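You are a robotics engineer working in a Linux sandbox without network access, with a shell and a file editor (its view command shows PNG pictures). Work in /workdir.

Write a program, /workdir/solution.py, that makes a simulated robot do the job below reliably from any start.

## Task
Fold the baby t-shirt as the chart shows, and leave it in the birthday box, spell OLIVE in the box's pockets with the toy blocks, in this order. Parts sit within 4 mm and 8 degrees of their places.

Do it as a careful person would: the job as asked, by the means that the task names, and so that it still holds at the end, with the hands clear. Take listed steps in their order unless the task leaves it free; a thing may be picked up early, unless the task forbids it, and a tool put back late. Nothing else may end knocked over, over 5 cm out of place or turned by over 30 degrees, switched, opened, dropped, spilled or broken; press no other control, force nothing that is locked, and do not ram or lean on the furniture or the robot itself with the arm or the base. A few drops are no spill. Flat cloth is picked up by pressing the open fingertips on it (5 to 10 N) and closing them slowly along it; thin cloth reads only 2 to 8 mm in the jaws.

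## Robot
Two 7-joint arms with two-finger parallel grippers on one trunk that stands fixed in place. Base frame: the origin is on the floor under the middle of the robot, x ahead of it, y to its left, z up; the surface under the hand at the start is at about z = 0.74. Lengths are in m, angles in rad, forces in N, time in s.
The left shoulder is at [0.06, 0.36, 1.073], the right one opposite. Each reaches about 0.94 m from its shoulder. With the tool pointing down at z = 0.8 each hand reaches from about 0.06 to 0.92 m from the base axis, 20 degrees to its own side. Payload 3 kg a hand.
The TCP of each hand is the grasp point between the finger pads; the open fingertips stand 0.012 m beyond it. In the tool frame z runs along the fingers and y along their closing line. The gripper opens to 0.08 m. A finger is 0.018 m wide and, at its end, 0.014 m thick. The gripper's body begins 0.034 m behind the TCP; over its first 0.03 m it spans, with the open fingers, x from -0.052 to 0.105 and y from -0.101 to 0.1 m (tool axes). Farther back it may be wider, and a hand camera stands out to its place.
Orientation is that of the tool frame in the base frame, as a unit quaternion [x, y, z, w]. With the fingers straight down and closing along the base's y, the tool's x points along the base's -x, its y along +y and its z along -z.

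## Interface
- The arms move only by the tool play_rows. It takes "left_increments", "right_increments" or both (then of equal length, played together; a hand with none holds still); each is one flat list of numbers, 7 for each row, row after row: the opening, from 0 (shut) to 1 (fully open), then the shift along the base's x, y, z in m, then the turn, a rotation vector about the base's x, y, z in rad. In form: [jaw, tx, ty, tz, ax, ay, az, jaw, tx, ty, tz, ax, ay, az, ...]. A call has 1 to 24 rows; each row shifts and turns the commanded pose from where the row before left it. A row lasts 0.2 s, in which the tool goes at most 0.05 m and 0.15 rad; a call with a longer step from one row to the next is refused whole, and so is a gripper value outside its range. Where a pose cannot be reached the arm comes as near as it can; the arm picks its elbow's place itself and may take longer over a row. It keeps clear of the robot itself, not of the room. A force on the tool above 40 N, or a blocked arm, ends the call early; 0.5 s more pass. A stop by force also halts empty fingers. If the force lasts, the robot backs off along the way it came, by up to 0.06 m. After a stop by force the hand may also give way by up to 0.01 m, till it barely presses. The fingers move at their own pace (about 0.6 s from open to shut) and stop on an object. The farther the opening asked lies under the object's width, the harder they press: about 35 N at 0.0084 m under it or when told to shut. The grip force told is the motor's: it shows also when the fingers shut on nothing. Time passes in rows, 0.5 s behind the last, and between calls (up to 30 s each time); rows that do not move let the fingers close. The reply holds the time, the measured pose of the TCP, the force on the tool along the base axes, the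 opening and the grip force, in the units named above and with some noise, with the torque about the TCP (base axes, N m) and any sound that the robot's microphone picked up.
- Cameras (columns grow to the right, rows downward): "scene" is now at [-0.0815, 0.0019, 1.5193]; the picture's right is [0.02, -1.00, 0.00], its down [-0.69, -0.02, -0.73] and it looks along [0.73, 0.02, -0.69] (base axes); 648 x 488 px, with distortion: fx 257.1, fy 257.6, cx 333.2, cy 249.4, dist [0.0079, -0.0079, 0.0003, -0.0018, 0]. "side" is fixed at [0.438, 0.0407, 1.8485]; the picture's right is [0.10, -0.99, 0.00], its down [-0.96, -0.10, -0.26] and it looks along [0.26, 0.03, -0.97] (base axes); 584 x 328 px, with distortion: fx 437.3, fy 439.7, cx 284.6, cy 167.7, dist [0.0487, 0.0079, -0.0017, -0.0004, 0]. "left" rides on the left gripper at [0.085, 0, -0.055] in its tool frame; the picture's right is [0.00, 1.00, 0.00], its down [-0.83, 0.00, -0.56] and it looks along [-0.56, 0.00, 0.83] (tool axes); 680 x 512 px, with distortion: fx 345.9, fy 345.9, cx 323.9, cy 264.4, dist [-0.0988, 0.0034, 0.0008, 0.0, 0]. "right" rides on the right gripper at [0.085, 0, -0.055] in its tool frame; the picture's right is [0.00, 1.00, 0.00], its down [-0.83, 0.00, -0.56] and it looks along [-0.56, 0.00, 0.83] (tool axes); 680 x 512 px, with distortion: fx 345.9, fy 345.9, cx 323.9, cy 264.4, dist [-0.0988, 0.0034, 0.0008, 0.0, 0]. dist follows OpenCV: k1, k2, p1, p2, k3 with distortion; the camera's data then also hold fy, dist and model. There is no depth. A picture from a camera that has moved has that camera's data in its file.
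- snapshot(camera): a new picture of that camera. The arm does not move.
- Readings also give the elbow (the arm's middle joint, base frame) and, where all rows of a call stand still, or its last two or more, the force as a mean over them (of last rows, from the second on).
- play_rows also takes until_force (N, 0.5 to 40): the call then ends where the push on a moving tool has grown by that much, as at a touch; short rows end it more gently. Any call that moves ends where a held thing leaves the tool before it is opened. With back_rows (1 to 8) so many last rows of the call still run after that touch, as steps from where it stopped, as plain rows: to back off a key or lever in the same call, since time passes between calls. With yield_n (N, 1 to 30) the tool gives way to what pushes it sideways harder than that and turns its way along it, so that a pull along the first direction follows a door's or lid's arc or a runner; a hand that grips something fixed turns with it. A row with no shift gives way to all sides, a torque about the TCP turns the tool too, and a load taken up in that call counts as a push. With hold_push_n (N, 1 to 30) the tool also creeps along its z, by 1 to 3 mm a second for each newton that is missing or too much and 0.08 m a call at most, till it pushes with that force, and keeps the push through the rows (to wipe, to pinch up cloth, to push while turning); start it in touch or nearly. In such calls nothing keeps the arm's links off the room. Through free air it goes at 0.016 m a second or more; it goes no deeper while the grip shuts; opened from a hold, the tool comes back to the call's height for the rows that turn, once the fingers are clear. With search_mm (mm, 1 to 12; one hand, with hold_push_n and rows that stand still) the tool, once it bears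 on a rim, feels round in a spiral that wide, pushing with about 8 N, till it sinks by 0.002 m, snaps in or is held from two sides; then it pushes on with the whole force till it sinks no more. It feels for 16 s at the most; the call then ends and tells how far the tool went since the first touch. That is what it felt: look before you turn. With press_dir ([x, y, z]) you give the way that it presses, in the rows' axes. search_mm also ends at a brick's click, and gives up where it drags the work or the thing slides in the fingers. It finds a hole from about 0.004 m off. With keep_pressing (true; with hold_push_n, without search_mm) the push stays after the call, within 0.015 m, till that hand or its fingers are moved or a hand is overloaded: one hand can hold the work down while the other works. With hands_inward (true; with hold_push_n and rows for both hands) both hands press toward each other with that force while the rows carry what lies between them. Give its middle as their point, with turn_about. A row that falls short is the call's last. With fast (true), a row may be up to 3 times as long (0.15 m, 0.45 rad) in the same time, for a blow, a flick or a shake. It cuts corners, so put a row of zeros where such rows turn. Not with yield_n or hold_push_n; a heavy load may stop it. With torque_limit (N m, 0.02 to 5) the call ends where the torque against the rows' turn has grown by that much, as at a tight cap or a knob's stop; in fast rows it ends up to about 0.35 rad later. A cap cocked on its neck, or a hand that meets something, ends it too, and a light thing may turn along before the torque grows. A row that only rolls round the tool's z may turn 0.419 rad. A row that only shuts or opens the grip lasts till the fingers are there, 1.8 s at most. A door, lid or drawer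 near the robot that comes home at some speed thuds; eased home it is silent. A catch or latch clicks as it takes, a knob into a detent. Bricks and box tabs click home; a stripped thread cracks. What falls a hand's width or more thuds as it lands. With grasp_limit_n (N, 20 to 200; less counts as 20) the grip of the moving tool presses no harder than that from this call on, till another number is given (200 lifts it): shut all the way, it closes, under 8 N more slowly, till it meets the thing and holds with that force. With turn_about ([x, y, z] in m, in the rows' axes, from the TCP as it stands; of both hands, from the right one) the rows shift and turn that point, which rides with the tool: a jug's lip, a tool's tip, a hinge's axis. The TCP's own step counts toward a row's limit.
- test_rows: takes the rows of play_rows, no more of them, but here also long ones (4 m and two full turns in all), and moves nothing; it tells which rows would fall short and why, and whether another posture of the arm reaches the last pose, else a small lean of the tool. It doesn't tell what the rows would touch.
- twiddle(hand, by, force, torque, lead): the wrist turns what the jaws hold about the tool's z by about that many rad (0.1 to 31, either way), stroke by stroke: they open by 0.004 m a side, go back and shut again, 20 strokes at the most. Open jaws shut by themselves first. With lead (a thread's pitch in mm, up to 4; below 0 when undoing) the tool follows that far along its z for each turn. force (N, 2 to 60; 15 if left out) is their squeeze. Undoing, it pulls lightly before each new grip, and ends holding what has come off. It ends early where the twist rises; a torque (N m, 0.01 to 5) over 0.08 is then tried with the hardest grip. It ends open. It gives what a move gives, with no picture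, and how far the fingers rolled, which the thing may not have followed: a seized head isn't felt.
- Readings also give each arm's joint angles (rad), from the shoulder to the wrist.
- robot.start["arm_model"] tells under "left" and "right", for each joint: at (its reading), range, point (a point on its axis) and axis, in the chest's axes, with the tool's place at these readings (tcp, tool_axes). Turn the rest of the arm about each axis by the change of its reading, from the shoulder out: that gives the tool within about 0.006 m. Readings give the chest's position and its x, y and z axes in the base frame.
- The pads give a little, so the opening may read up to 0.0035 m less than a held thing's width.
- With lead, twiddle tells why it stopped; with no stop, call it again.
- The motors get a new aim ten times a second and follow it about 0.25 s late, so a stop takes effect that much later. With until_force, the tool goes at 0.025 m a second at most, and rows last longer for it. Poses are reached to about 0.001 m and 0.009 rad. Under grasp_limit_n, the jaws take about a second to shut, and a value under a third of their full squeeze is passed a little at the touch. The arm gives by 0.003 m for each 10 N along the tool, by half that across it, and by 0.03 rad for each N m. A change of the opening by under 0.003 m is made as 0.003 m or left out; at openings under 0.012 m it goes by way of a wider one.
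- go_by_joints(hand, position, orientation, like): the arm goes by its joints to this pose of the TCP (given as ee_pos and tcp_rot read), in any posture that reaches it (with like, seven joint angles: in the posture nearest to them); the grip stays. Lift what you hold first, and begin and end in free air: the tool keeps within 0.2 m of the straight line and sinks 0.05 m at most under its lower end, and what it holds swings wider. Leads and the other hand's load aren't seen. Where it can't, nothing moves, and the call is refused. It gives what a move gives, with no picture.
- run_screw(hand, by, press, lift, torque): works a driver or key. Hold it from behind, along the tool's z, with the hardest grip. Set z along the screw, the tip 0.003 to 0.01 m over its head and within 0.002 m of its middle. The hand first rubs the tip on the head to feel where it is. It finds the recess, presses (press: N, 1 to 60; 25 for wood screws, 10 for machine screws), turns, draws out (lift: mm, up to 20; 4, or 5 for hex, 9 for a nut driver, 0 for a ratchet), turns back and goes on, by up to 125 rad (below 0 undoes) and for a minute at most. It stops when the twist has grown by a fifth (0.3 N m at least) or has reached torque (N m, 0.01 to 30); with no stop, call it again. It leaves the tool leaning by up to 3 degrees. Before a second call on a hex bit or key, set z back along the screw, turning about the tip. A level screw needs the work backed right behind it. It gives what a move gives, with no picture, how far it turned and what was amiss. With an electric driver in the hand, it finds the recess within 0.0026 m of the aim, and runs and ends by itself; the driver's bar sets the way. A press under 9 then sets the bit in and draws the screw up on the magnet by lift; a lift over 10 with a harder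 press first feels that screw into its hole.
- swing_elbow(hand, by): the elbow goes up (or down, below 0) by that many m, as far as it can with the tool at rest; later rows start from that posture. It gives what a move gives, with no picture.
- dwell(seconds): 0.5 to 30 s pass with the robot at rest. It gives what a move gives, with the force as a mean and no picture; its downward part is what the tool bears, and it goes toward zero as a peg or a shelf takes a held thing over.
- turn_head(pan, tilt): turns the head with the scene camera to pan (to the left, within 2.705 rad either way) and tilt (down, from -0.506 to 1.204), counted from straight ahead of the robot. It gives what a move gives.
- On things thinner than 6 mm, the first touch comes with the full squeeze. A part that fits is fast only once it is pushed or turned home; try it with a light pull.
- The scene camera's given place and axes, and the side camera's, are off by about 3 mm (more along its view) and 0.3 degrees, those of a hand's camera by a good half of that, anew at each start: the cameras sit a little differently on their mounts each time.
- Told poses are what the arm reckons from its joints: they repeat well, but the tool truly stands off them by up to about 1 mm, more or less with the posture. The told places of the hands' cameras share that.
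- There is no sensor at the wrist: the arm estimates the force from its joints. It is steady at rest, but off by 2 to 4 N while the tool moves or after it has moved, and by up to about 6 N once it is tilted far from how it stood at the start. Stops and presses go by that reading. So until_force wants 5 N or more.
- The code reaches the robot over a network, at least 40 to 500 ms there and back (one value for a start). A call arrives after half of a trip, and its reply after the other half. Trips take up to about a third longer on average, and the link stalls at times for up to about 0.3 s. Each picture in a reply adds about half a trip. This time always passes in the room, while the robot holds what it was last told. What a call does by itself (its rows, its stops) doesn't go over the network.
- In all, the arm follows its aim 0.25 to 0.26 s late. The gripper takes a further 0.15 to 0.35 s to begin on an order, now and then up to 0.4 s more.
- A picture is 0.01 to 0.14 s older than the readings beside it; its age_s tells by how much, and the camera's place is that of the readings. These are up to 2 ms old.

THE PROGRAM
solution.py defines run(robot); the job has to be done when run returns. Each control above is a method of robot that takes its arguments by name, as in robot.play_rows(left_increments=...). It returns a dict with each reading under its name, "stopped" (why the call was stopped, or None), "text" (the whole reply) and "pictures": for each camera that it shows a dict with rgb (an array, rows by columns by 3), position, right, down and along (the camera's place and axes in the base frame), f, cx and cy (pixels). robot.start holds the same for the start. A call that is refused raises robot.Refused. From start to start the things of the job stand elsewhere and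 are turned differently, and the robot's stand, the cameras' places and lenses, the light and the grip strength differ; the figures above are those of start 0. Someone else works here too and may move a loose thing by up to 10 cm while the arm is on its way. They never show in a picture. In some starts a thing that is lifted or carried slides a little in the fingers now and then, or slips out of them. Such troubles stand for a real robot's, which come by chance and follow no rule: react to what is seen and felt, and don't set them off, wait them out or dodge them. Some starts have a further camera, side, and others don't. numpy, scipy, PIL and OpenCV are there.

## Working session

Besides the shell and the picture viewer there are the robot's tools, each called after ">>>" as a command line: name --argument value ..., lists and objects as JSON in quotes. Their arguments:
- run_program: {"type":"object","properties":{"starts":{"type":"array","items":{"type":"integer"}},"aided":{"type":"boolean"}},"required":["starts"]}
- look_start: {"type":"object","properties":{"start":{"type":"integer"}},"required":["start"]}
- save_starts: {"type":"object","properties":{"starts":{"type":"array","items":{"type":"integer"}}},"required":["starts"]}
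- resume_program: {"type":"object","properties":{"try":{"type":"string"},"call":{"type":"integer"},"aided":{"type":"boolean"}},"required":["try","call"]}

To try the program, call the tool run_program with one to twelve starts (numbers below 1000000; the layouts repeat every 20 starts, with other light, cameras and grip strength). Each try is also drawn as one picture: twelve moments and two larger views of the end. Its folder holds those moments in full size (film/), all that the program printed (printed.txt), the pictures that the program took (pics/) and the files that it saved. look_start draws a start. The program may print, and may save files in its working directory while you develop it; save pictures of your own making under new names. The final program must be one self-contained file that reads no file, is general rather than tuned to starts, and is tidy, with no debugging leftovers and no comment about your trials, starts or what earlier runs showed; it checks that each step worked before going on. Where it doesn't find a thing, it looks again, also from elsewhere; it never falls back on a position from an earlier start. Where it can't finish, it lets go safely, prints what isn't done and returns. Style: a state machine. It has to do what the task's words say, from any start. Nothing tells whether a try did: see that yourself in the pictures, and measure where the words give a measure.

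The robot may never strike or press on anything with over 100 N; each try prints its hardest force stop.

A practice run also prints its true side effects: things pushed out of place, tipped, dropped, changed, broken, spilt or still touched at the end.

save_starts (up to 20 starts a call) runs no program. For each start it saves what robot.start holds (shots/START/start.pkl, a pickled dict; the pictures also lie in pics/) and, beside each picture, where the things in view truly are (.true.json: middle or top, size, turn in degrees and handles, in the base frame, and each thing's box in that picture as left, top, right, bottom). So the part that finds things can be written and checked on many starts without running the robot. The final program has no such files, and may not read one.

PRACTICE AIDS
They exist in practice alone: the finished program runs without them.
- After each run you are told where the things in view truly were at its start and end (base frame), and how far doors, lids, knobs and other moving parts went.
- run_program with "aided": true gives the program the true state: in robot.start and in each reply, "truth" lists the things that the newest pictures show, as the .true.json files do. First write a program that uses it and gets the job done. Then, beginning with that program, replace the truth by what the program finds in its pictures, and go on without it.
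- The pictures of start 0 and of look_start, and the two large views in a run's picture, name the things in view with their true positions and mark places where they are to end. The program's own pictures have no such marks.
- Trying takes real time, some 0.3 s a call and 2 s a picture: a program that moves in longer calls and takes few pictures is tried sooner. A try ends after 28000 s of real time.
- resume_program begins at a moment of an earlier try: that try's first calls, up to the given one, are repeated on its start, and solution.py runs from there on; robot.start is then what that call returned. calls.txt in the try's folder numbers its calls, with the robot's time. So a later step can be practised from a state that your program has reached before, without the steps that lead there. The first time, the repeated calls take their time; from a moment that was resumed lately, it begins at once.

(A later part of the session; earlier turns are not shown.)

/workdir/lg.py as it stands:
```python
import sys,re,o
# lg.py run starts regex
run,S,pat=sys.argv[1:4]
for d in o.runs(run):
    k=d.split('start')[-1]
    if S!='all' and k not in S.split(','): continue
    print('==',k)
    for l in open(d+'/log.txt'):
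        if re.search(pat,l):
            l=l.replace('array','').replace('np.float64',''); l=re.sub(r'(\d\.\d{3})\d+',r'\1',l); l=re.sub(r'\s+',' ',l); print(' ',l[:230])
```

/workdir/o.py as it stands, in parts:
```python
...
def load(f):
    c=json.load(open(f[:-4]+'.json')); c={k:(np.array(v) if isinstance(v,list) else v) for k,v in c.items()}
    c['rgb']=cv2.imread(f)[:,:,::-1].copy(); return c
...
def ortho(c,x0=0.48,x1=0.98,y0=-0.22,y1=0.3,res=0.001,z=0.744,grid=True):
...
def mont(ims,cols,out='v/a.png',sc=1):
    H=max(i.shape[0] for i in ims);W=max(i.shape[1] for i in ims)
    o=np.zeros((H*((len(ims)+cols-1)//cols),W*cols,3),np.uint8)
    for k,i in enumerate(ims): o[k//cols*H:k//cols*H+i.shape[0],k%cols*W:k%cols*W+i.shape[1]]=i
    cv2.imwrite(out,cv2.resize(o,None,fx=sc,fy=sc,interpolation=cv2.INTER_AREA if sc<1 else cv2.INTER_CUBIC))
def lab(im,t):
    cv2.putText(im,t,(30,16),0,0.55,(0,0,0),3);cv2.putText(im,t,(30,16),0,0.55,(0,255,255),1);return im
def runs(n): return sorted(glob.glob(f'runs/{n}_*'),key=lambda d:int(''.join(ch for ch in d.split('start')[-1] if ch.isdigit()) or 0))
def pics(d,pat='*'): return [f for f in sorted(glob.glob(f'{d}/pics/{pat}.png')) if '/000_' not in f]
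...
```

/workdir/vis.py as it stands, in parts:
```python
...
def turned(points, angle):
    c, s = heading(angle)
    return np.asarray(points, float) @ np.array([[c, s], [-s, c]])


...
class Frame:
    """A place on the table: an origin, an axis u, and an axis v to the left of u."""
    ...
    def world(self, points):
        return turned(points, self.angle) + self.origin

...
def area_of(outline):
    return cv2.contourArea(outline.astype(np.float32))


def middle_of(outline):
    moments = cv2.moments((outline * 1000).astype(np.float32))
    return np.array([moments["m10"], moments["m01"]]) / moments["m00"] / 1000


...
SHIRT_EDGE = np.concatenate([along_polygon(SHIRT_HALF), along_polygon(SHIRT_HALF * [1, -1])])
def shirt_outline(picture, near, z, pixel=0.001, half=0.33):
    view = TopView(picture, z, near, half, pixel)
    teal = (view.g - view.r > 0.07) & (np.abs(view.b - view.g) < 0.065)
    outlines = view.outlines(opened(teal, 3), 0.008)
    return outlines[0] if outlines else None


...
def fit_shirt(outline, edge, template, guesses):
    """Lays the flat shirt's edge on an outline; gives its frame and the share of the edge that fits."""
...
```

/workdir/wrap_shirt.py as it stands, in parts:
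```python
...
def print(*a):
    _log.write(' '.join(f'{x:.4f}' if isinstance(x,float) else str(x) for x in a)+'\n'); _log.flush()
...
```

>>> run_program --starts '[0,1,2,3,4,5,6,8,10,11,12,13]' --aided true

```text
start 0: the program ran to its end; ended at 58 s after 20 calls; force stops 0; side effects: none; picture: runs/016_start0/film.png
truly, at the start (base frame, m): birthday box top [0.69, -0.3, 0.744], turned -90.0 degrees; baby t-shirt middle [0.769, 0.098, 0.761], its own corners (two of the hem, then the upper outer ends) [[0.739, 0.003, 0.742], [0.78, 0.033, 0.762], [0.884, 0.055, 0.743], [0.702, 0.172, 0.741]], the middle of its top edge [0.86, 0.1, 0.748], 27% lying open; red toy block middle [0.803, 0.412, 0.756], turned -82.0 degrees; orange toy block middle [0.664, 0.36, 0.756], turned -122.0 degrees; green toy block middle [0.767, 0.355, 0.756], turned -94.0 degrees; blue toy block middle [0.732, 0.478, 0.756], turned -71.0 degrees; purple toy block middle [0.638, 0.447, 0.756], turned -115.0 degrees; birthday box middle [0.725, -0.3, 0.757], turned -90.0 degrees; folding chart middle [1.048, -0.005, 0.873], turned -86.0 degrees
truly, at the end (base frame, m): birthday box top [0.69, -0.3, 0.744], turned -90.0 degrees; baby t-shirt middle [0.642, 0.043, 0.739], its own corners (two of the hem, then the upper outer ends) [[0.809, -0.088, 0.744], [0.565, -0.154, 0.743], [0.508, 0.082, 0.647], [0.811, 0.135, 0.747]], the middle of its top edge [0.605, 0.194, 0.742], 87% lying open; red toy block middle [0.803, 0.412, 0.756], turned -82.0 degrees; orange toy block middle [0.664, 0.36, 0.756], turned -122.0 degrees; green toy block middle [0.767, 0.355, 0.756], turned -94.0 degrees; blue toy block middle [0.732, 0.478, 0.756], turned -71.0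 degrees; purple toy block middle [0.638, 0.447, 0.756], turned -115.0 degrees; birthday box middle [0.725, -0.3, 0.757], turned -90.0 degrees

start 1: the program ran to its end; ended at 54 s after 22 calls; force stops 0; side effects: none; picture: runs/016_start1/film.png
truly, at the start (base frame, m): birthday box top [0.69, -0.3, 0.744], turned -90.0 degrees; baby t-shirt middle [0.769, 0.097, 0.761], its own corners (two of the hem, then the upper outer ends) [[0.739, 0.002, 0.742], [0.781, 0.033, 0.762], [0.884, 0.055, 0.743], [0.702, 0.171, 0.741]], the middle of its top edge [0.86, 0.099, 0.748], 27% lying open; red toy block middle [0.809, 0.44, 0.756], turned -116.0 degrees; orange toy block middle [0.739, 0.314, 0.756], turned -159.0 degrees; green toy block middle [0.874, 0.474, 0.756], turned -92.0 degrees; blue toy block middle [0.812, 0.368, 0.756], turned -36.0 degrees; purple toy block middle [0.615, 0.444, 0.756], turned -104.0 degrees; birthday box middle [0.725, -0.3, 0.757], turned -90.0 degrees
truly, at the end (base frame, m): birthday box top [0.69, -0.3, 0.744], turned -90.0 degrees; baby t-shirt middle [0.64, 0.048, 0.738], its own corners (two of the hem, then the upper outer ends) [[0.813, -0.065, 0.742], [0.58, -0.153, 0.748], [0.508, 0.071, 0.639], [0.805, 0.175, 0.745]], the middle of its top edge [0.59, 0.193, 0.742], 86% lying open; red toy block middle [0.809, 0.44, 0.756], turned -116.0 degrees; orange toy block middle [0.739, 0.314, 0.756], turned -159.0 degrees; green toy block middle [0.874, 0.474, 0.756], turned -92.0 degrees; blue toy block middle [0.812, 0.368, 0.756], turned -36.0 degrees; purple toy block middle [0.615, 0.444, 0.756], turned -104.0 degrees; birthday box middle [0.725, -0.3, 0.757], turned -90.0 degrees

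start 2: the program ran to its end; ended at 50 s after 22 calls; force stops 0; side effects: none; picture: runs/016_start2/film.png
truly, at the start (base frame, m): birthday box top [0.69, -0.3, 0.744], turned -90.0 degrees; baby t-shirt middle [0.769, 0.097, 0.761], its own corners (two of the hem, then the upper outer ends) [[0.739, 0.002, 0.742], [0.781, 0.033, 0.762], [0.884, 0.055, 0.743], [0.702, 0.171, 0.741]], the middle of its top edge [0.86, 0.099, 0.748], 27% lying open; red toy block middle [0.852, 0.311, 0.756], turned -55.0 degrees; orange toy block middle [0.735, 0.345, 0.756], turned -96.0 degrees; green toy block middle [0.903, 0.421, 0.756], turned -66.0 degrees; blue toy block middle [0.823, 0.408, 0.756], turned -44.0 degrees; purple toy block middle [0.628, 0.421, 0.756], turned -77.0 degrees; birthday box middle [0.725, -0.3, 0.757], turned -90.0 degrees
truly, at the end (base frame, m): birthday box top [0.69, -0.3, 0.744], turned -90.0 degrees; baby t-shirt middle [0.65, 0.053, 0.74], its own corners (two of the hem, then the upper outer ends) [[0.834, -0.048, 0.742], [0.601, -0.147, 0.748], [0.511, 0.07, 0.651], [0.808, 0.147, 0.747]], the middle of its top edge [0.598, 0.199, 0.742], 85% lying open; red toy block middle [0.852, 0.311, 0.756], turned -55.0 degrees; orange toy block middle [0.735, 0.345, 0.756], turned -96.0 degrees; green toy block middle [0.903, 0.421, 0.756], turned -66.0 degrees; blue toy block middle [0.823, 0.408, 0.756], turned -44.0 degrees; purple toy block middle [0.628, 0.421, 0.756], turned -77.0 degrees; birthday box middle [0.725, -0.3, 0.757], turned -90.0 degrees

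start 3: the program ran to its end; ended at 44 s after 19 calls; force stops 0; side effects: none; picture: runs/016_start3/film.png
truly, at the start (base frame, m): birthday box top [0.69, -0.3, 0.744], turned -90.0 degrees; baby t-shirt middle [0.769, 0.097, 0.761], its own corners (two of the hem, then the upper outer ends) [[0.739, 0.002, 0.742], [0.781, 0.033, 0.762], [0.884, 0.055, 0.743], [0.702, 0.171, 0.741]], the middle of its top edge [0.86, 0.099, 0.748], 27% lying open; red toy block middle [0.702, 0.294, 0.756], turned -90.0 degrees; orange toy block middle [0.568, 0.457, 0.756], turned -143.0 degrees; green toy block middle [0.865, 0.318, 0.756], turned -85.0 degrees; blue toy block middle [0.753, 0.294, 0.756], turned -72.0 degrees; purple toy block middle [0.754, 0.365, 0.756], turned -99.0 degrees
truly, at the end (base frame, m): birthday box top [0.69, -0.3, 0.744], turned -90.0 degrees; baby t-shirt middle [0.651, 0.044, 0.739], its own corners (two of the hem, then the upper outer ends) [[0.834, -0.054, 0.742], [0.617, -0.161, 0.75], [0.508, 0.043, 0.651], [0.797, 0.172, 0.746]], the middle of its top edge [0.585, 0.187, 0.742], 86% lying open; red toy block middle [0.702, 0.294, 0.756], turned -90.0 degrees; orange toy block middle [0.568, 0.457, 0.756], turned -143.0 degrees; green toy block middle [0.865, 0.318, 0.756], turned -85.0 degrees; blue toy block middle [0.753, 0.294, 0.756], turned -72.0 degrees; purple toy block middle [0.754, 0.365, 0.756], turned -99.0 degrees; birthday box middle [0.725, -0.3, 0.757], turned -90.0 degrees

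start 4: the program ran to its end; ended at 62 s after 24 calls; force stops 0; side effects: none; picture: runs/016_start4/film.png
truly, at the start (base frame, m): birthday box top [0.69, -0.3, 0.744], turned -90.0 degrees; baby t-shirt middle [0.769, 0.097, 0.761], its own corners (two of the hem, then the upper outer ends) [[0.739, 0.002, 0.742], [0.781, 0.033, 0.762], [0.884, 0.055, 0.743], [0.702, 0.171, 0.741]], the middle of its top edge [0.86, 0.099, 0.748], 27% lying open; red toy block middle [0.719, 0.331, 0.756], turned -79.0 degrees; orange toy block middle [0.581, 0.294, 0.756], turned -93.0 degrees; green toy block middle [0.908, 0.329, 0.756], turned -85.0 degrees; blue toy block middle [0.604, 0.453, 0.756], turned -32.0 degrees; purple toy block middle [0.747, 0.459, 0.756], turned -68.0 degrees; birthday box middle [0.725, -0.3, 0.757], turned -90.0 degrees
truly, at the end (base frame, m): birthday box top [0.69, -0.3, 0.744], turned -90.0 degrees; baby t-shirt middle [0.692, 0.046, 0.745], its own corners (two of the hem, then the upper outer ends) [[0.882, 0.025, 0.744], [0.777, -0.125, 0.748], [0.508, -0.06, 0.745], [0.775, 0.216, 0.741]], the middle of its top edge [0.57, 0.144, 0.742], 80% lying open; red toy block middle [0.719, 0.331, 0.756], turned -79.0 degrees; orange toy block middle [0.581, 0.294, 0.756], turned -93.0 degrees; green toy block middle [0.908, 0.329, 0.756], turned -85.0 degrees; blue toy block middle [0.604, 0.453, 0.756], turned -32.0 degrees; purple toy block middle [0.747, 0.459, 0.756], turned -68.0 degrees; birthday box middle [0.725, -0.3, 0.757], turned -90.0 degrees

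start 5: the program ran to its end; ended at 75 s after 23 calls; force stops 0; side effects: none; picture: runs/016_start5/film.png
truly, at the start (base frame, m): birthday box top [0.69, -0.3, 0.744], turned -90.0 degrees; baby t-shirt middle [0.769, 0.098, 0.761], its own corners (two of the hem, then the upper outer ends) [[0.739, 0.003, 0.742], [0.78, 0.033, 0.762], [0.884, 0.055, 0.743], [0.702, 0.172, 0.741]], the middle of its top edge [0.86, 0.1, 0.748], 27% lying open; red toy block middle [0.926, 0.3, 0.756], turned -120.0 degrees; orange toy block middle [0.6, 0.441, 0.756], turned -102.0 degrees; green toy block middle [0.824, 0.295, 0.756], turned -95.0 degrees; blue toy block middle [0.643, 0.323, 0.756], turned -51.0 degrees; purple toy block middle [0.757, 0.379, 0.756], turned -141.0 degrees; birthday box middle [0.725, -0.3, 0.757], turned -90.0 degrees
truly, at the end (base frame, m): birthday box top [0.69, -0.3, 0.744], turned -90.0 degrees; baby t-shirt middle [0.646, 0.072, 0.739], its own corners (two of the hem, then the upper outer ends) [[0.808, -0.062, 0.747], [0.564, -0.128, 0.749], [0.503, 0.107, 0.653], [0.814, 0.204, 0.745]], the middle of its top edge [0.607, 0.221, 0.742], 90% lying open; red toy block middle [0.926, 0.3, 0.756], turned -120.0 degrees; orange toy block middle [0.6, 0.441, 0.756], turned -102.0 degrees; green toy block middle [0.824, 0.295, 0.756], turned -95.0 degrees; blue toy block middle [0.643, 0.323, 0.756], turned -51.0 degrees; purple toy block middle [0.757, 0.379, 0.756], turned -141.0 degrees; birthday box middle [0.725, -0.3, 0.757], turned -90.0 degrees

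start 6: the program ran to its end; ended at 63 s after 21 calls; force stops 0; side effects: none; picture: runs/016_start6/film.png
truly, at the start (base frame, m): birthday box top [0.69, -0.3, 0.744], turned -90.0 degrees; baby t-shirt middle [0.769, 0.098, 0.761], its own corners (two of the hem, then the upper outer ends) [[0.739, 0.003, 0.742], [0.78, 0.033, 0.762], [0.884, 0.055, 0.743], [0.702, 0.172, 0.741]], the middle of its top edge [0.86, 0.1, 0.748], 27% lying open; red toy block middle [0.762, 0.28, 0.756], turned -82.0 degrees; orange toy block middle [0.587, 0.352, 0.756], turned -96.0 degrees; green toy block middle [0.85, 0.3, 0.756], turned -49.0 degrees; blue toy block middle [0.7, 0.328, 0.756], turned -46.0 degrees; purple toy block middle [0.751, 0.391, 0.756], turned -112.0 degrees; birthday box middle [0.725, -0.3, 0.757], turned -90.0 degrees
truly, at the end (base frame, m): birthday box top [0.69, -0.3, 0.744], turned -90.0 degrees; baby t-shirt middle [0.626, 0.076, 0.737], its own corners (two of the hem, then the upper outer ends) [[0.754, -0.095, 0.748], [0.51, -0.095, 0.739], [0.495, 0.134, 0.642], [0.817, 0.174, 0.741]], the middle of its top edge [0.608, 0.229, 0.742], 88% lying open; red toy block middle [0.762, 0.28, 0.756], turned -82.0 degrees; orange toy block middle [0.587, 0.352, 0.756], turned -96.0 degrees; green toy block middle [0.85, 0.3, 0.756], turned -49.0 degrees; blue toy block middle [0.7, 0.328, 0.756], turned -46.0 degrees; purple toy block middle [0.751, 0.391, 0.756], turned -112.0 degrees; birthday box middle [0.725, -0.3, 0.757], turned -90.0 degrees

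start 8: the program ran to its end; ended at 52 s after 20 calls; force stops 0; side effects: none; picture: runs/016_start8/film.png
truly, at the start (base frame, m): birthday box top [0.69, -0.3, 0.744], turned -90.0 degrees; baby t-shirt middle [0.769, 0.097, 0.761], its own corners (two of the hem, then the upper outer ends) [[0.739, 0.002, 0.742], [0.781, 0.033, 0.762], [0.884, 0.055, 0.743], [0.702, 0.171, 0.741]], the middle of its top edge [0.86, 0.099, 0.748], 27% lying open; red toy block middle [0.715, 0.296, 0.756], turned -51.0 degrees; orange toy block middle [0.708, 0.357, 0.756], turned -93.0 degrees; green toy block middle [0.867, 0.342, 0.756], turned -102.0 degrees; blue toy block middle [0.857, 0.442, 0.756], turned -43.0 degrees; purple toy block middle [0.79, 0.461, 0.756], turned -96.0 degrees; birthday box middle [0.725, -0.3, 0.757], turned -90.0 degrees
truly, at the end (base frame, m): birthday box top [0.69, -0.3, 0.744], turned -90.0 degrees; baby t-shirt middle [0.714, 0.054, 0.745], its own corners (two of the hem, then the upper outer ends) [[0.854, -0.052, 0.75], [0.725, -0.14, 0.745], [0.503, 0.019, 0.743], [0.84, 0.17, 0.748]], the middle of its top edge [0.63, 0.19, 0.742], 84% lying open; red toy block middle [0.715, 0.296, 0.756], turned -51.0 degrees; orange toy block middle [0.708, 0.357, 0.756], turned -93.0 degrees; green toy block middle [0.867, 0.342, 0.756], turned -102.0 degrees; blue toy block middle [0.857, 0.442, 0.756], turned -43.0 degrees; purple toy block middle [0.79, 0.461, 0.756], turned -96.0 degrees; birthday box middle [0.725, -0.3, 0.757], turned -90.0 degrees

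start 10: the program ran to its end; ended at 51 s after 20 calls; force stops 0; side effects: none; picture: runs/016_start10/film.png
truly, at the start (base frame, m): birthday box top [0.69, -0.3, 0.744], turned -90.0 degrees; baby t-shirt middle [0.769, 0.098, 0.761], its own corners (two of the hem, then the upper outer ends) [[0.739, 0.003, 0.742], [0.78, 0.033, 0.762], [0.884, 0.055, 0.743], [0.702, 0.172, 0.741]], the middle of its top edge [0.86, 0.1, 0.748], 27% lying open; red toy block middle [0.785, 0.329, 0.756], turned -59.0 degrees; orange toy block middle [0.661, 0.353, 0.756], turned -101.0 degrees; green toy block middle [0.944, 0.369, 0.756], turned -50.0 degrees; blue toy block middle [0.599, 0.433, 0.756], turned -4.0 degrees; purple toy block middle [0.725, 0.413, 0.756], turned -114.0 degrees
truly, at the end (base frame, m): birthday box top [0.69, -0.3, 0.744], turned -90.0 degrees; baby t-shirt middle [0.722, 0.037, 0.746], its own corners (two of the hem, then the upper outer ends) [[0.884, -0.071, 0.751], [0.697, -0.155, 0.751], [0.518, 0.031, 0.749], [0.844, 0.125, 0.741]], the middle of its top edge [0.649, 0.173, 0.747], 79% lying open; red toy block middle [0.785, 0.329, 0.756], turned -59.0 degrees; orange toy block middle [0.661, 0.353, 0.756], turned -101.0 degrees; green toy block middle [0.944, 0.369, 0.756], turned -50.0 degrees; blue toy block middle [0.599, 0.433, 0.756], turned -4.0 degrees; purple toy block middle [0.725, 0.413, 0.756], turned -114.0 degrees; birthday box middle [0.725, -0.3, 0.757], turned -90.0 degrees

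start 11: the program ran to its end; ended at 53 s after 20 calls; force stops 0; side effects: none; picture: runs/016_start11/film.png
truly, at the start (base frame, m): birthday box top [0.69, -0.3, 0.744], turned -90.0 degrees; baby t-shirt middle [0.769, 0.097, 0.761], its own corners (two of the hem, then the upper outer ends) [[0.739, 0.002, 0.742], [0.781, 0.033, 0.762], [0.884, 0.055, 0.743], [0.702, 0.171, 0.741]], the middle of its top edge [0.86, 0.099, 0.748], 27% lying open; red toy block middle [0.737, 0.351, 0.756], turned -97.0 degrees; orange toy block middle [0.587, 0.418, 0.756], turned -150.0 degrees; green toy block middle [0.819, 0.34, 0.756], turned -93.0 degrees; blue toy block middle [0.851, 0.45, 0.756], turned -69.0 degrees; purple toy block middle [0.686, 0.291, 0.756], turned -140.0 degrees; birthday box middle [0.725, -0.3, 0.757], turned -90.0 degrees
truly, at the end (base frame, m): birthday box top [0.69, -0.3, 0.744], turned -90.0 degrees; baby t-shirt middle [0.657, 0.051, 0.74], its own corners (two of the hem, then the upper outer ends) [[0.841, -0.055, 0.742], [0.598, -0.127, 0.742], [0.505, 0.072, 0.656], [0.82, 0.166, 0.744]], the middle of its top edge [0.607, 0.197, 0.742], 87% lying open; red toy block middle [0.737, 0.351, 0.756], turned -97.0 degrees; orange toy block middle [0.587, 0.418, 0.756], turned -150.0 degrees; green toy block middle [0.819, 0.34, 0.756], turned -93.0 degrees; blue toy block middle [0.851, 0.45, 0.756], turned -69.0 degrees; purple toy block middle [0.686, 0.291, 0.756], turned -140.0 degrees; birthday box middle [0.725, -0.3, 0.757], turned -90.0 degrees

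start 12: the program ran to its end; ended at 43 s after 19 calls; force stops 0; side effects: none; picture: runs/016_start12/film.png
truly, at the start (base frame, m): birthday box top [0.69, -0.3, 0.744], turned -90.0 degrees; baby t-shirt middle [0.769, 0.097, 0.761], its own corners (two of the hem, then the upper outer ends) [[0.739, 0.002, 0.742], [0.781, 0.033, 0.762], [0.884, 0.055, 0.743], [0.702, 0.171, 0.741]], the middle of its top edge [0.86, 0.099, 0.748], 27% lying open; red toy block middle [0.807, 0.37, 0.756], turned -69.0 degrees; orange toy block middle [0.592, 0.398, 0.756], turned -114.0 degrees; green toy block middle [0.919, 0.441, 0.756], turned -86.0 degrees; blue toy block middle [0.714, 0.345, 0.756], turned -47.0 degrees; purple toy block middle [0.803, 0.288, 0.756], turned -76.0 degrees; birthday box middle [0.725, -0.3, 0.757], turned -90.0 degrees
truly, at the end (base frame, m): birthday box top [0.69, -0.3, 0.744], turned -90.0 degrees; baby t-shirt middle [0.646, 0.051, 0.739], its own corners (two of the hem, then the upper outer ends) [[0.822, -0.061, 0.742], [0.593, -0.154, 0.751], [0.507, 0.061, 0.647], [0.799, 0.18, 0.745]], the middle of its top edge [0.587, 0.198, 0.742], 88% lying open; red toy block middle [0.807, 0.37, 0.756], turned -69.0 degrees; orange toy block middle [0.592, 0.398, 0.756], turned -114.0 degrees; green toy block middle [0.919, 0.441, 0.756], turned -86.0 degrees; blue toy block middle [0.714, 0.345, 0.756], turned -47.0 degrees; purple toy block middle [0.803, 0.288, 0.756], turned -76.0 degrees; birthday box middle [0.725, -0.3, 0.757], turned -90.0 degrees

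start 13: the program ran to its end; ended at 41 s after 17 calls; force stops 0; side effects: none; picture: runs/016_start13/film.png
truly, at the start (base frame, m): birthday box top [0.69, -0.3, 0.744], turned -90.0 degrees; baby t-shirt middle [0.769, 0.098, 0.761], its own corners (two of the hem, then the upper outer ends) [[0.739, 0.003, 0.742], [0.78, 0.033, 0.762], [0.884, 0.055, 0.743], [0.702, 0.172, 0.741]], the middle of its top edge [0.86, 0.1, 0.748], 27% lying open; red toy block middle [0.89, 0.35, 0.756], turned -94.0 degrees; orange toy block middle [0.586, 0.448, 0.756], turned -112.0 degrees; green toy block middle [0.813, 0.473, 0.756], turned -34.0 degrees; blue toy block middle [0.794, 0.352, 0.756], turned -23.0 degrees; purple toy block middle [0.638, 0.319, 0.756], turned -67.0 degrees
truly, at the end (base frame, m): birthday box top [0.69, -0.3, 0.744], turned -90.0 degrees; baby t-shirt middle [0.657, 0.133, 0.743], its own corners (two of the hem, then the upper outer ends) [[0.783, 0.005, 0.745], [0.608, 0.006, 0.742], [0.505, 0.098, 0.675], [0.809, 0.286, 0.743]], the middle of its top edge [0.59, 0.261, 0.742], 78% lying open; red toy block middle [0.89, 0.35, 0.756], turned -94.0 degrees; orange toy block middle [0.586, 0.448, 0.756], turned -112.0 degrees; green toy block middle [0.813, 0.473, 0.756], turned -34.0 degrees; blue toy block middle [0.794, 0.352, 0.756], turned -23.0 degrees; purple toy block middle [0.638, 0.319, 0.756], turned -67.0 degrees; folding chart middle [1.037, 0.206, 0.873], turned -97.0 degrees
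```

```bash
cd /workdir; python3 lg.py 016 all 'far corner|pinch|STOP|rror|^    [a-z]+ [a-z]+ [a-z]' | sed 's/pinch.*), \(0.00[0-9]\), [0-9.]*), .*), \(0.00[0-9]\), \([0-9.]*\))}/pinch \1 \2 \3/' | tr -d '\n' | sed 's/==/\n/g' | cut -c1-260; python3 - <<'E'
import o,numpy as np
ims=[]
for d in o.runs('016'):
    k=d.split('start')[-1]; fs=o.pics(d)[1:4]
    row=[o.lab(o.ortho(o.load(f),x0=0.5,x1=0.9,y0=-0.18,y1=0.26,res=0.0013,z=0.746,grid=False),k) for f in fs]
    ims+=row+[np.zeros((5,5,3),np.uint8)]*(3-len(row))
o.mont(ims,6)
E
```

```text
 0   pinch 0.001 0.004 8.3    far corner [0.119 0.099 0.084 0.076] -0.361    far corner [0.120 0.111 0.114 0.120] -0.353    far corner [0.119 0.111 0.117 0.127] -0.347 
 1   pinch 0.001 0.003 40.0    far corner [0.13 0.108 0.087 0.070] -0.364    far corner [0.130 0.114 0.105 0.126] -0.351    far corner [0.130 0.115 0.110 0.125] -0.352 
 2   pinch 0.001 0.004 28.6    far corner [0.116 0.094 0.077 0.071] -0.359    far corner [0.151 0.108 0.124 0.131] -0.345    far corner [0.151 0.104 0.121 0.129] -0.346 
 3   pinch 0.001 0.003 28.1    far corner [0.133 0.119 0.108 0.103] -0.365    far corner [0.118 0.108 0.108 0.119] -0.352    far corner [0.116 0.105 0.106 0.117] -0.350 
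 4   pinch 0.002 0.003 21.7    far corner [0.133 0.120 0.112 0.105] -0.357    far corner [0.164 0.101 0.095 0.111] -0.352    a hand fell short of its pose    far corner [0.152 0.055 0.051 0.072 ] -0.360 
 5   pinch 0.001 0.004 21.7    far corner [0.122 0.101 0.083 0.076] -0.358    pinch 0.002 0.003 7.0    far corner [0.130 0.125 0.123 0.122] -0.346    far corner [0.13 0.123 0.123 0.125] -0.345 
 6   pinch 0.001 0.003 43.7    far corner [0.127 0.111 0.093 0.080] -0.362    far corner [0.114 0.110 0.110 0.106] -0.357    pinch 0.002 0.001 44.2    far corner [0.127 0.127 0.128 0.127] -0.342 
 8   pinch 0.001 0.004 23.1    far corner [0.160 0.093 0.073 0.065] -0.360    far corner [0.087 0.078 0.070 0.069] -0.355    far corner [0.088 0.078 0.070 0.069] -0.355 
 10   pinch 0.001 0.004 37.4    far corner [0.129 0.087 0.078 0.077] -0.360    far corner [0.075 0.086 0.093 0.095] -0.345    far corner [0.075 0.087 0.093 0.096] -0.345 
 11   pinch 0.001 0.003 37.3    far corner [0.124 0.104 0.086 0.072] -0.367    far corner [0.123 0.110 0.122 0.135] -0.347    far corner [0.121 0.109 0.124 0.136] -0.346 
 12   pinch 0.001 0.002 33.0    far corner [0.132 0.122 0.115 0.109] -0.358    far corner [0.122 0.120 0.122 0.124] -0.349    far corner [0.120 0.117 0.119 0.122] -0.348 
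 13   pinch 0.001 0.001 32.8    far corner [0.158 0.155 0.156 0.156] -0.378    far corner [0.162 0.154 0.145 0.138] -0.401    job=FoldShirt(arms,room); job.STOP=1; job.__dict__.update(V[k]); job.run(job.spread) 
```

View /workdir/v/a.png

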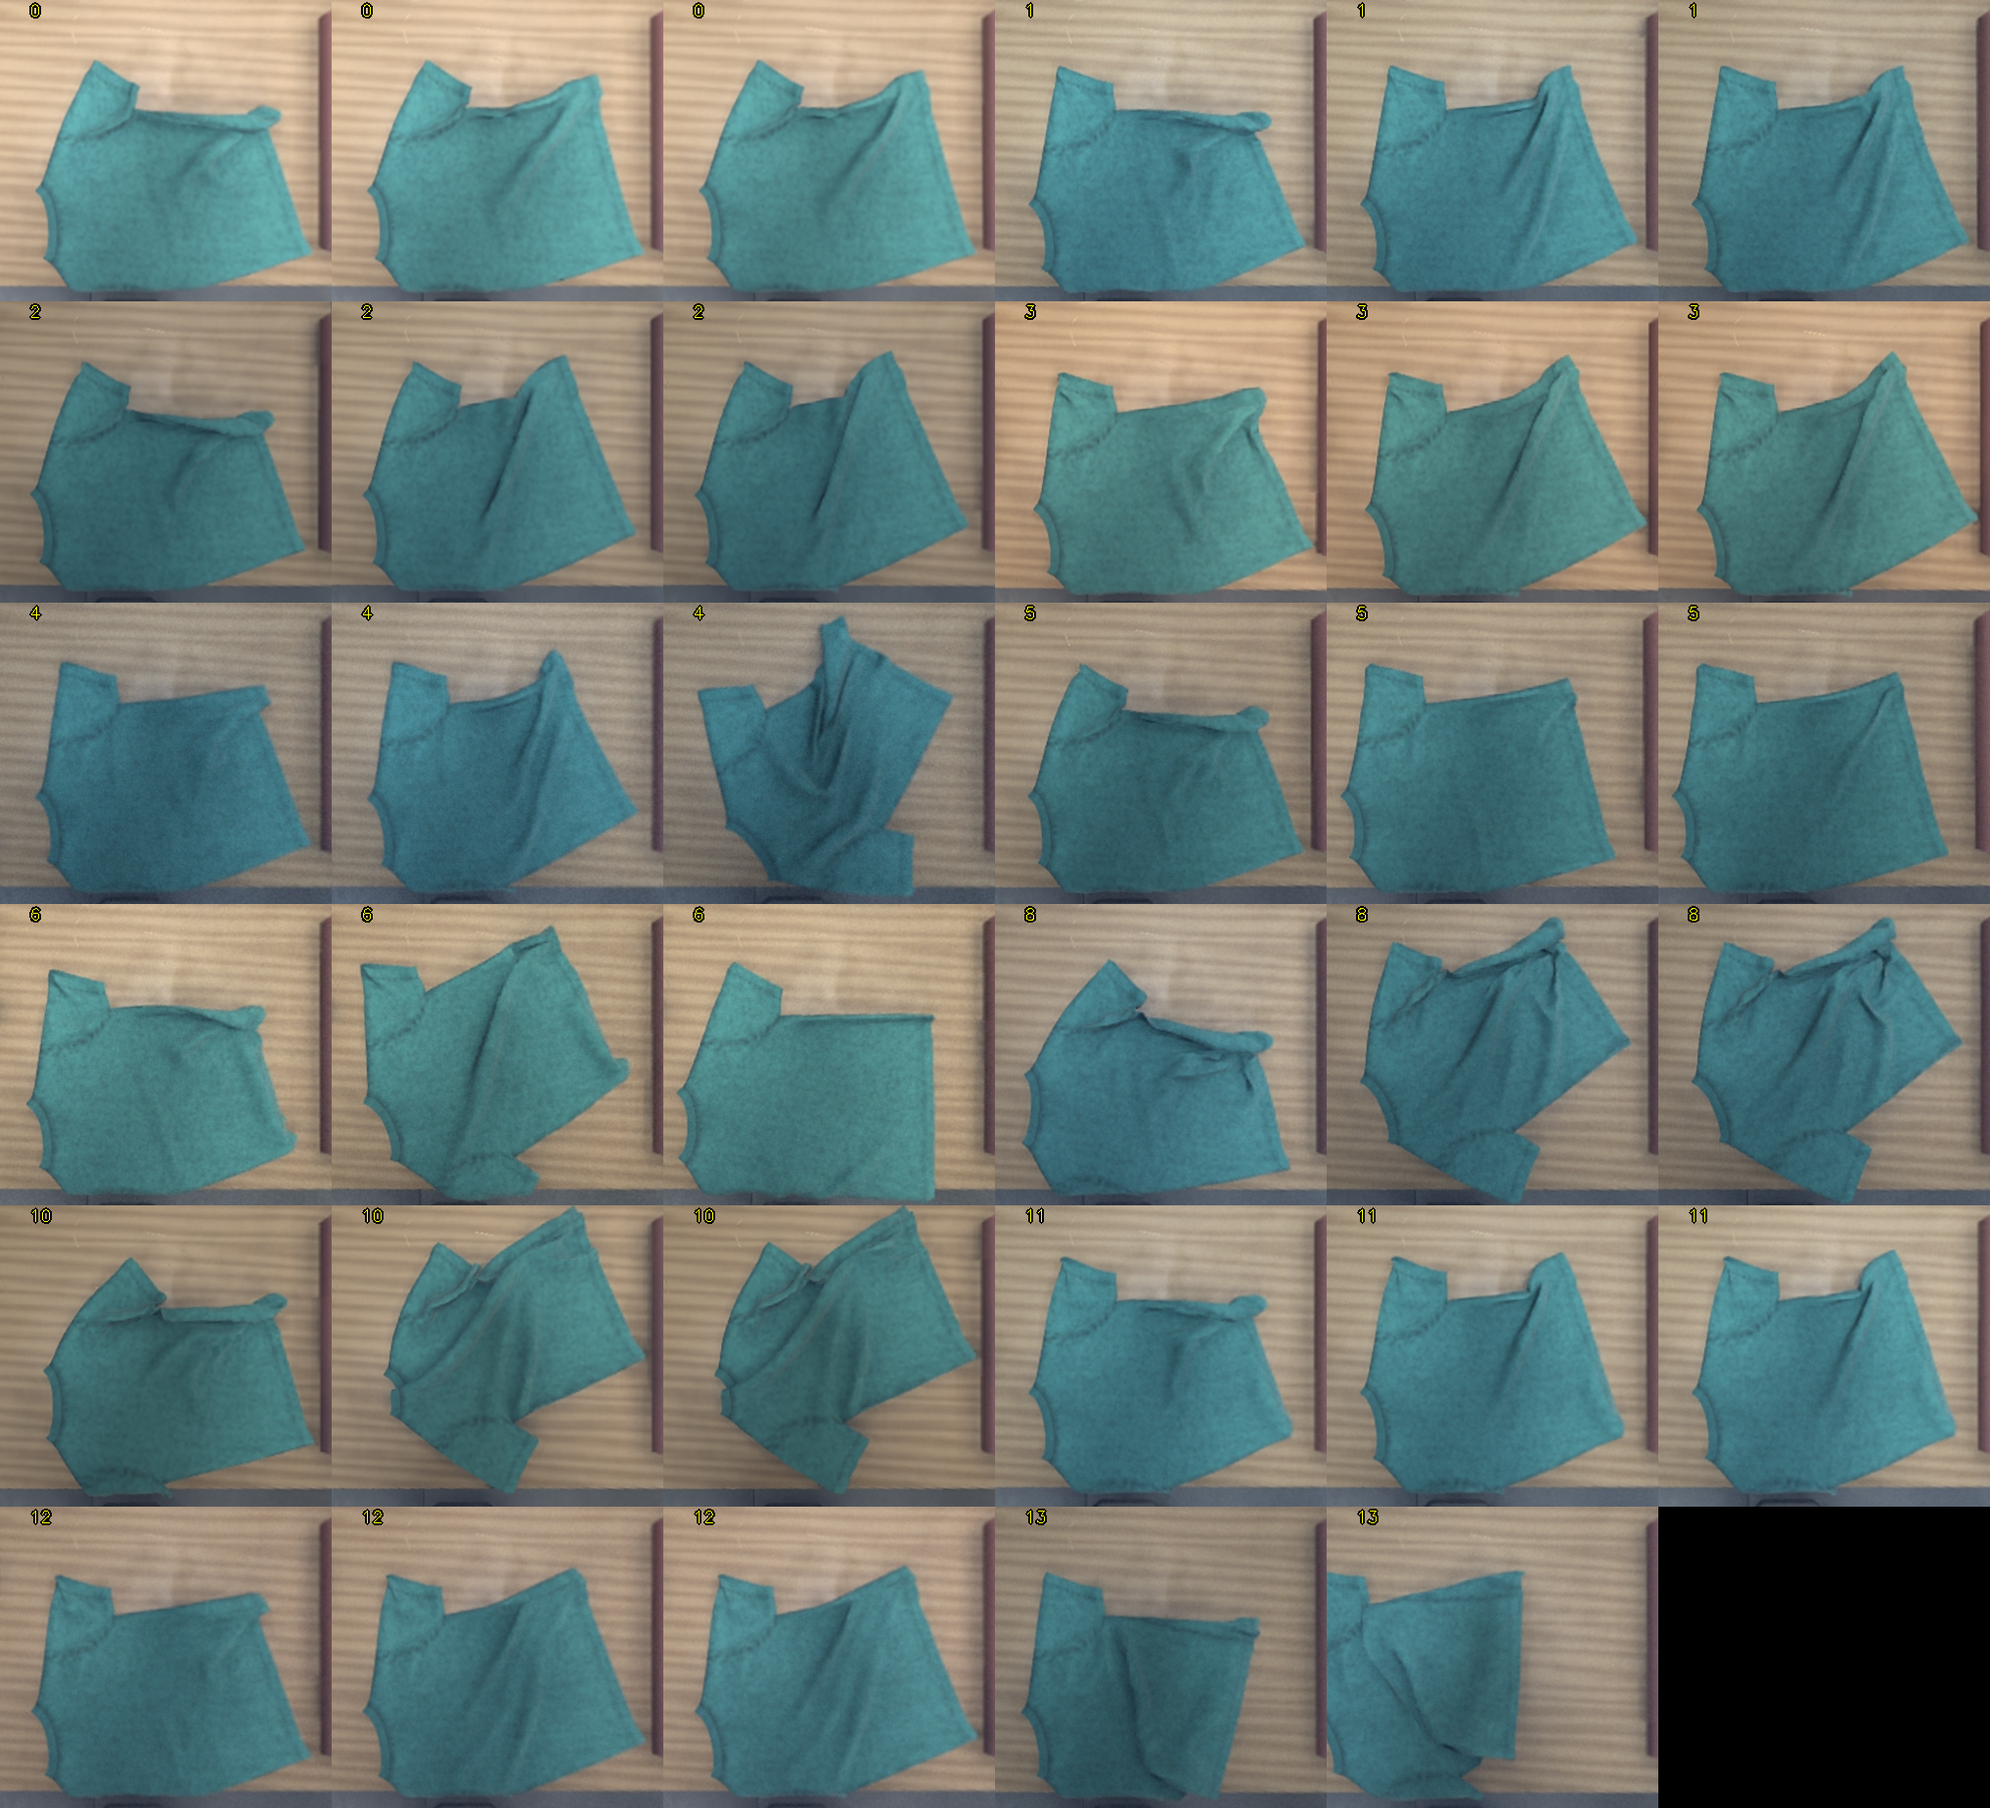

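```bash
cd /workdir && python3 lg.py 016 5,6 'flat|truth|pinch| s:' ; python3 - <<'E'
import o,numpy as np
from vis import *
for d in o.runs('016'):
    out=[]
    for f in o.pics(d)[1:4]:
        c=o.load(f); ol=shirt_outline(c,(0.67,0.04),0.744)
        g=[Frame(middle_of(ol)+turned([0.17,v],a),a) for a in (94,106) for v in(-0.03,0,0.03)]
        w,sh=fit_shirt(ol,0.52,SHIRT_EDGE,g); out.append(f'{w.angle:.0f} {sh:.2f} A{area_of(ol):.4f}')
    print(d[-2:],' | '.join(out))
ims=[]
for k,i in ((5,2),(6,3)):
    c=o.load(o.pics(f'runs/016_start{k}')[i]); ol=shirt_outline(c,(0.67,0.04),0.744)
    g=[Frame(middle_of(ol)+turned([0.17,v],a),a) for a in (94,106) for v in(-0.03,0,0.03)]
    w,sh=fit_shirt(ol,0.52,SHIRT_EDGE,g)
    im=o.ortho(c,x0=0.48,x1=0.88,y0=-0.18,y1=0.28,res=0.0006,z=0.744)
    for p in w.world(SHIRT_EDGE): cv2.circle(im,(int((0.28-p[1])/0.0006),int((0.88-p[0])/0.0006)),1,(0,255,255),-1)
    ims.append(im)
o.mont(ims,2)
E
```

```text
== 5
  0 s: spread 
   truth {'top_z': 0.802, 'own_corners': [[0.739, 0.003, 0.742], [0.78, 0.033, 0.762], [0.884, 0.055, 0.743], [0.702, 0.172, 0.741]], 'lies_open': 0.27, 'neck': [0.86, 0.1, 0.748]} 
   pinch {'left': (([ 0.697 , 0.162, 0.755, -90.406, -0.451 , 10.060]), 0.001, 21.9), 'right': (([ 0.738 , 0.010, 0.757, 90.244 , -0.060, -9.816]), 0.004, 21.7)} 
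  31 s: smooth 
   truth {'top_z': 0.767, 'own_corners': [[0.741, -0.098, 0.746], [0.569, -0.153, 0.742], [0.509, 0.079, 0.644], [0.808, 0.14, 0.747]], 'lies_open': 0.82, 'neck': [0.6, 0.195, 0.742]} 
   flat [0.602 0.207] 97.408 0.827 [0.573 0.211] 109.724 1.000 
   pinch {'left': (([ 0.812, 0.129, 0.755, -90. , 0.081, 10.146]), 0.002, 21.9), 'right': (([ 0.748, -0.094, 0.758, 89.593, 0.289, -9.898]), 0.003, 7.0)} 
  64 s: smooth 
   truth {'top_z': 0.755, 'own_corners': [[0.796, -0.065, 0.75], [0.56, -0.126, 0.749], [0.505, 0.108, 0.652], [0.814, 0.204, 0.745]], 'lies_open': 0.89, 'neck': [0.607, 0.221, 0.742]} 
   flat [0.603 0.233 ] 101.347 0.845 [0.596 0.237] 104.408 1.000 
  71 s: smooth 
   truth {'top_z': 0.755, 'own_corners': [[0.808, -0.062, 0.747], [0.564, -0.128, 0.749], [0.503, 0.107, 0.653], [0.814, 0.204, 0.745]], 'lies_open': 0.9, 'neck': [0.607, 0.221, 0.742]} 
   flat [0.603 0.233] 101.471 0.827 [0.593 0.236] 105.758 1.000 
== 6
  0 s: spread 
   truth {'top_z': 0.802, 'own_corners': [[0.739, 0.003, 0.742], [0.78, 0.033, 0.762], [0.884, 0.055, 0.743], [0.702, 0.172, 0.741]], 'lies_open': 0.27, 'neck': [0.86, 0.1, 0.748]} 
   pinch {'left': (([ 0.694, 0.157, 0.756, -89.756 , -0.345, 10.058 ]), 0.001, 44.2), 'right': (([ 0.738, 0.008, 0.756, 89.593, -0.116, -9.977]), 0.003, 43.7)} 
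  26 s: smooth 
   truth {'top_z': 0.765, 'own_corners': [[0.731, -0.076, 0.753], [0.583, -0.123, 0.741], [0.509, 0.083, 0.646], [0.804, 0.195, 0.745]], 'lies_open': 0.82, 'neck': [0.596, 0.205, 0.742]} 
   flat [0.593 0.215] 103.636 0.845 [0.579 0.231] 108.751 1.000 
  35 s: smooth 
   truth {'top_z': 0.761, 'own_corners': [[0.86, -0.03, 0.76], [0.68, -0.128, 0.742], [0.5, 0.028, 0.701], [0.811, 0.222, 0.744]], 'lies_open': 0.89, 'neck': [0.604, 0.189, 0.742]} 
   flat [0.600 0.198] 115.755 0.888 [0.592 0.215] 122.482 0.852 
   pinch {'left': (([ 0.816, 0.207, 0.755, -89.674, -0.353, 10.064]), 0.002, 43.8), 'right': (([ 0.856, -0.030, 0.761, 89.915, -24.737, -20.104]), 0.001, 44.2)} 
  59 s: smooth 
   truth {'top_z': 0.756, 'own_corners': [[0.754, -0.095, 0.748], [0.51, -0.095, 0.739], [0.495, 0.134, 0.642], [0.817, 0.174, 0.741]], 'lies_open': 0.88, 'neck': [0.608, 0.229, 0.742]} 
   flat [0.610 0.239] 92.027 0.911 [0.623 0.241] 90.322 0.655 
t0 95 0.70 A0.0760 | 97 0.62 A0.0801 | 97 0.62 A0.0804
t1 100 0.62 A0.0764 | 102 0.69 A0.0798 | 103 0.68 A0.0800
t2 95 0.69 A0.0750 | 97 0.54 A0.0790 | 113 0.55 A0.0784
t3 104 0.77 A0.0787 | 107 0.63 A0.0800 | 106 0.63 A0.0794
t4 102 0.75 A0.0809 | 104 0.61 A0.0770 | 128 0.54 A0.0753
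t5 96 0.70 A0.0759 | 103 0.88 A0.0831 | 103 0.85 A0.0834
t6 103 0.57 A0.0768 | 119 0.57 A0.0833 | 92 0.93 A0.0822
t8 85 0.68 A0.0744 | 115 0.51 A0.0795 | 114 0.51 A0.0795
10 91 0.60 A0.0751 | 116 0.36 A0.0735 | 115 0.36 A0.0738
11 98 0.60 A0.0764 | 101 0.59 A0.0803 | 101 0.59 A0.0804
12 104 0.80 A0.0801 | 110 0.73 A0.0818 | 110 0.69 A0.0813
13 94 0.42 A0.0685 | 110 0.52 A0.0714
```

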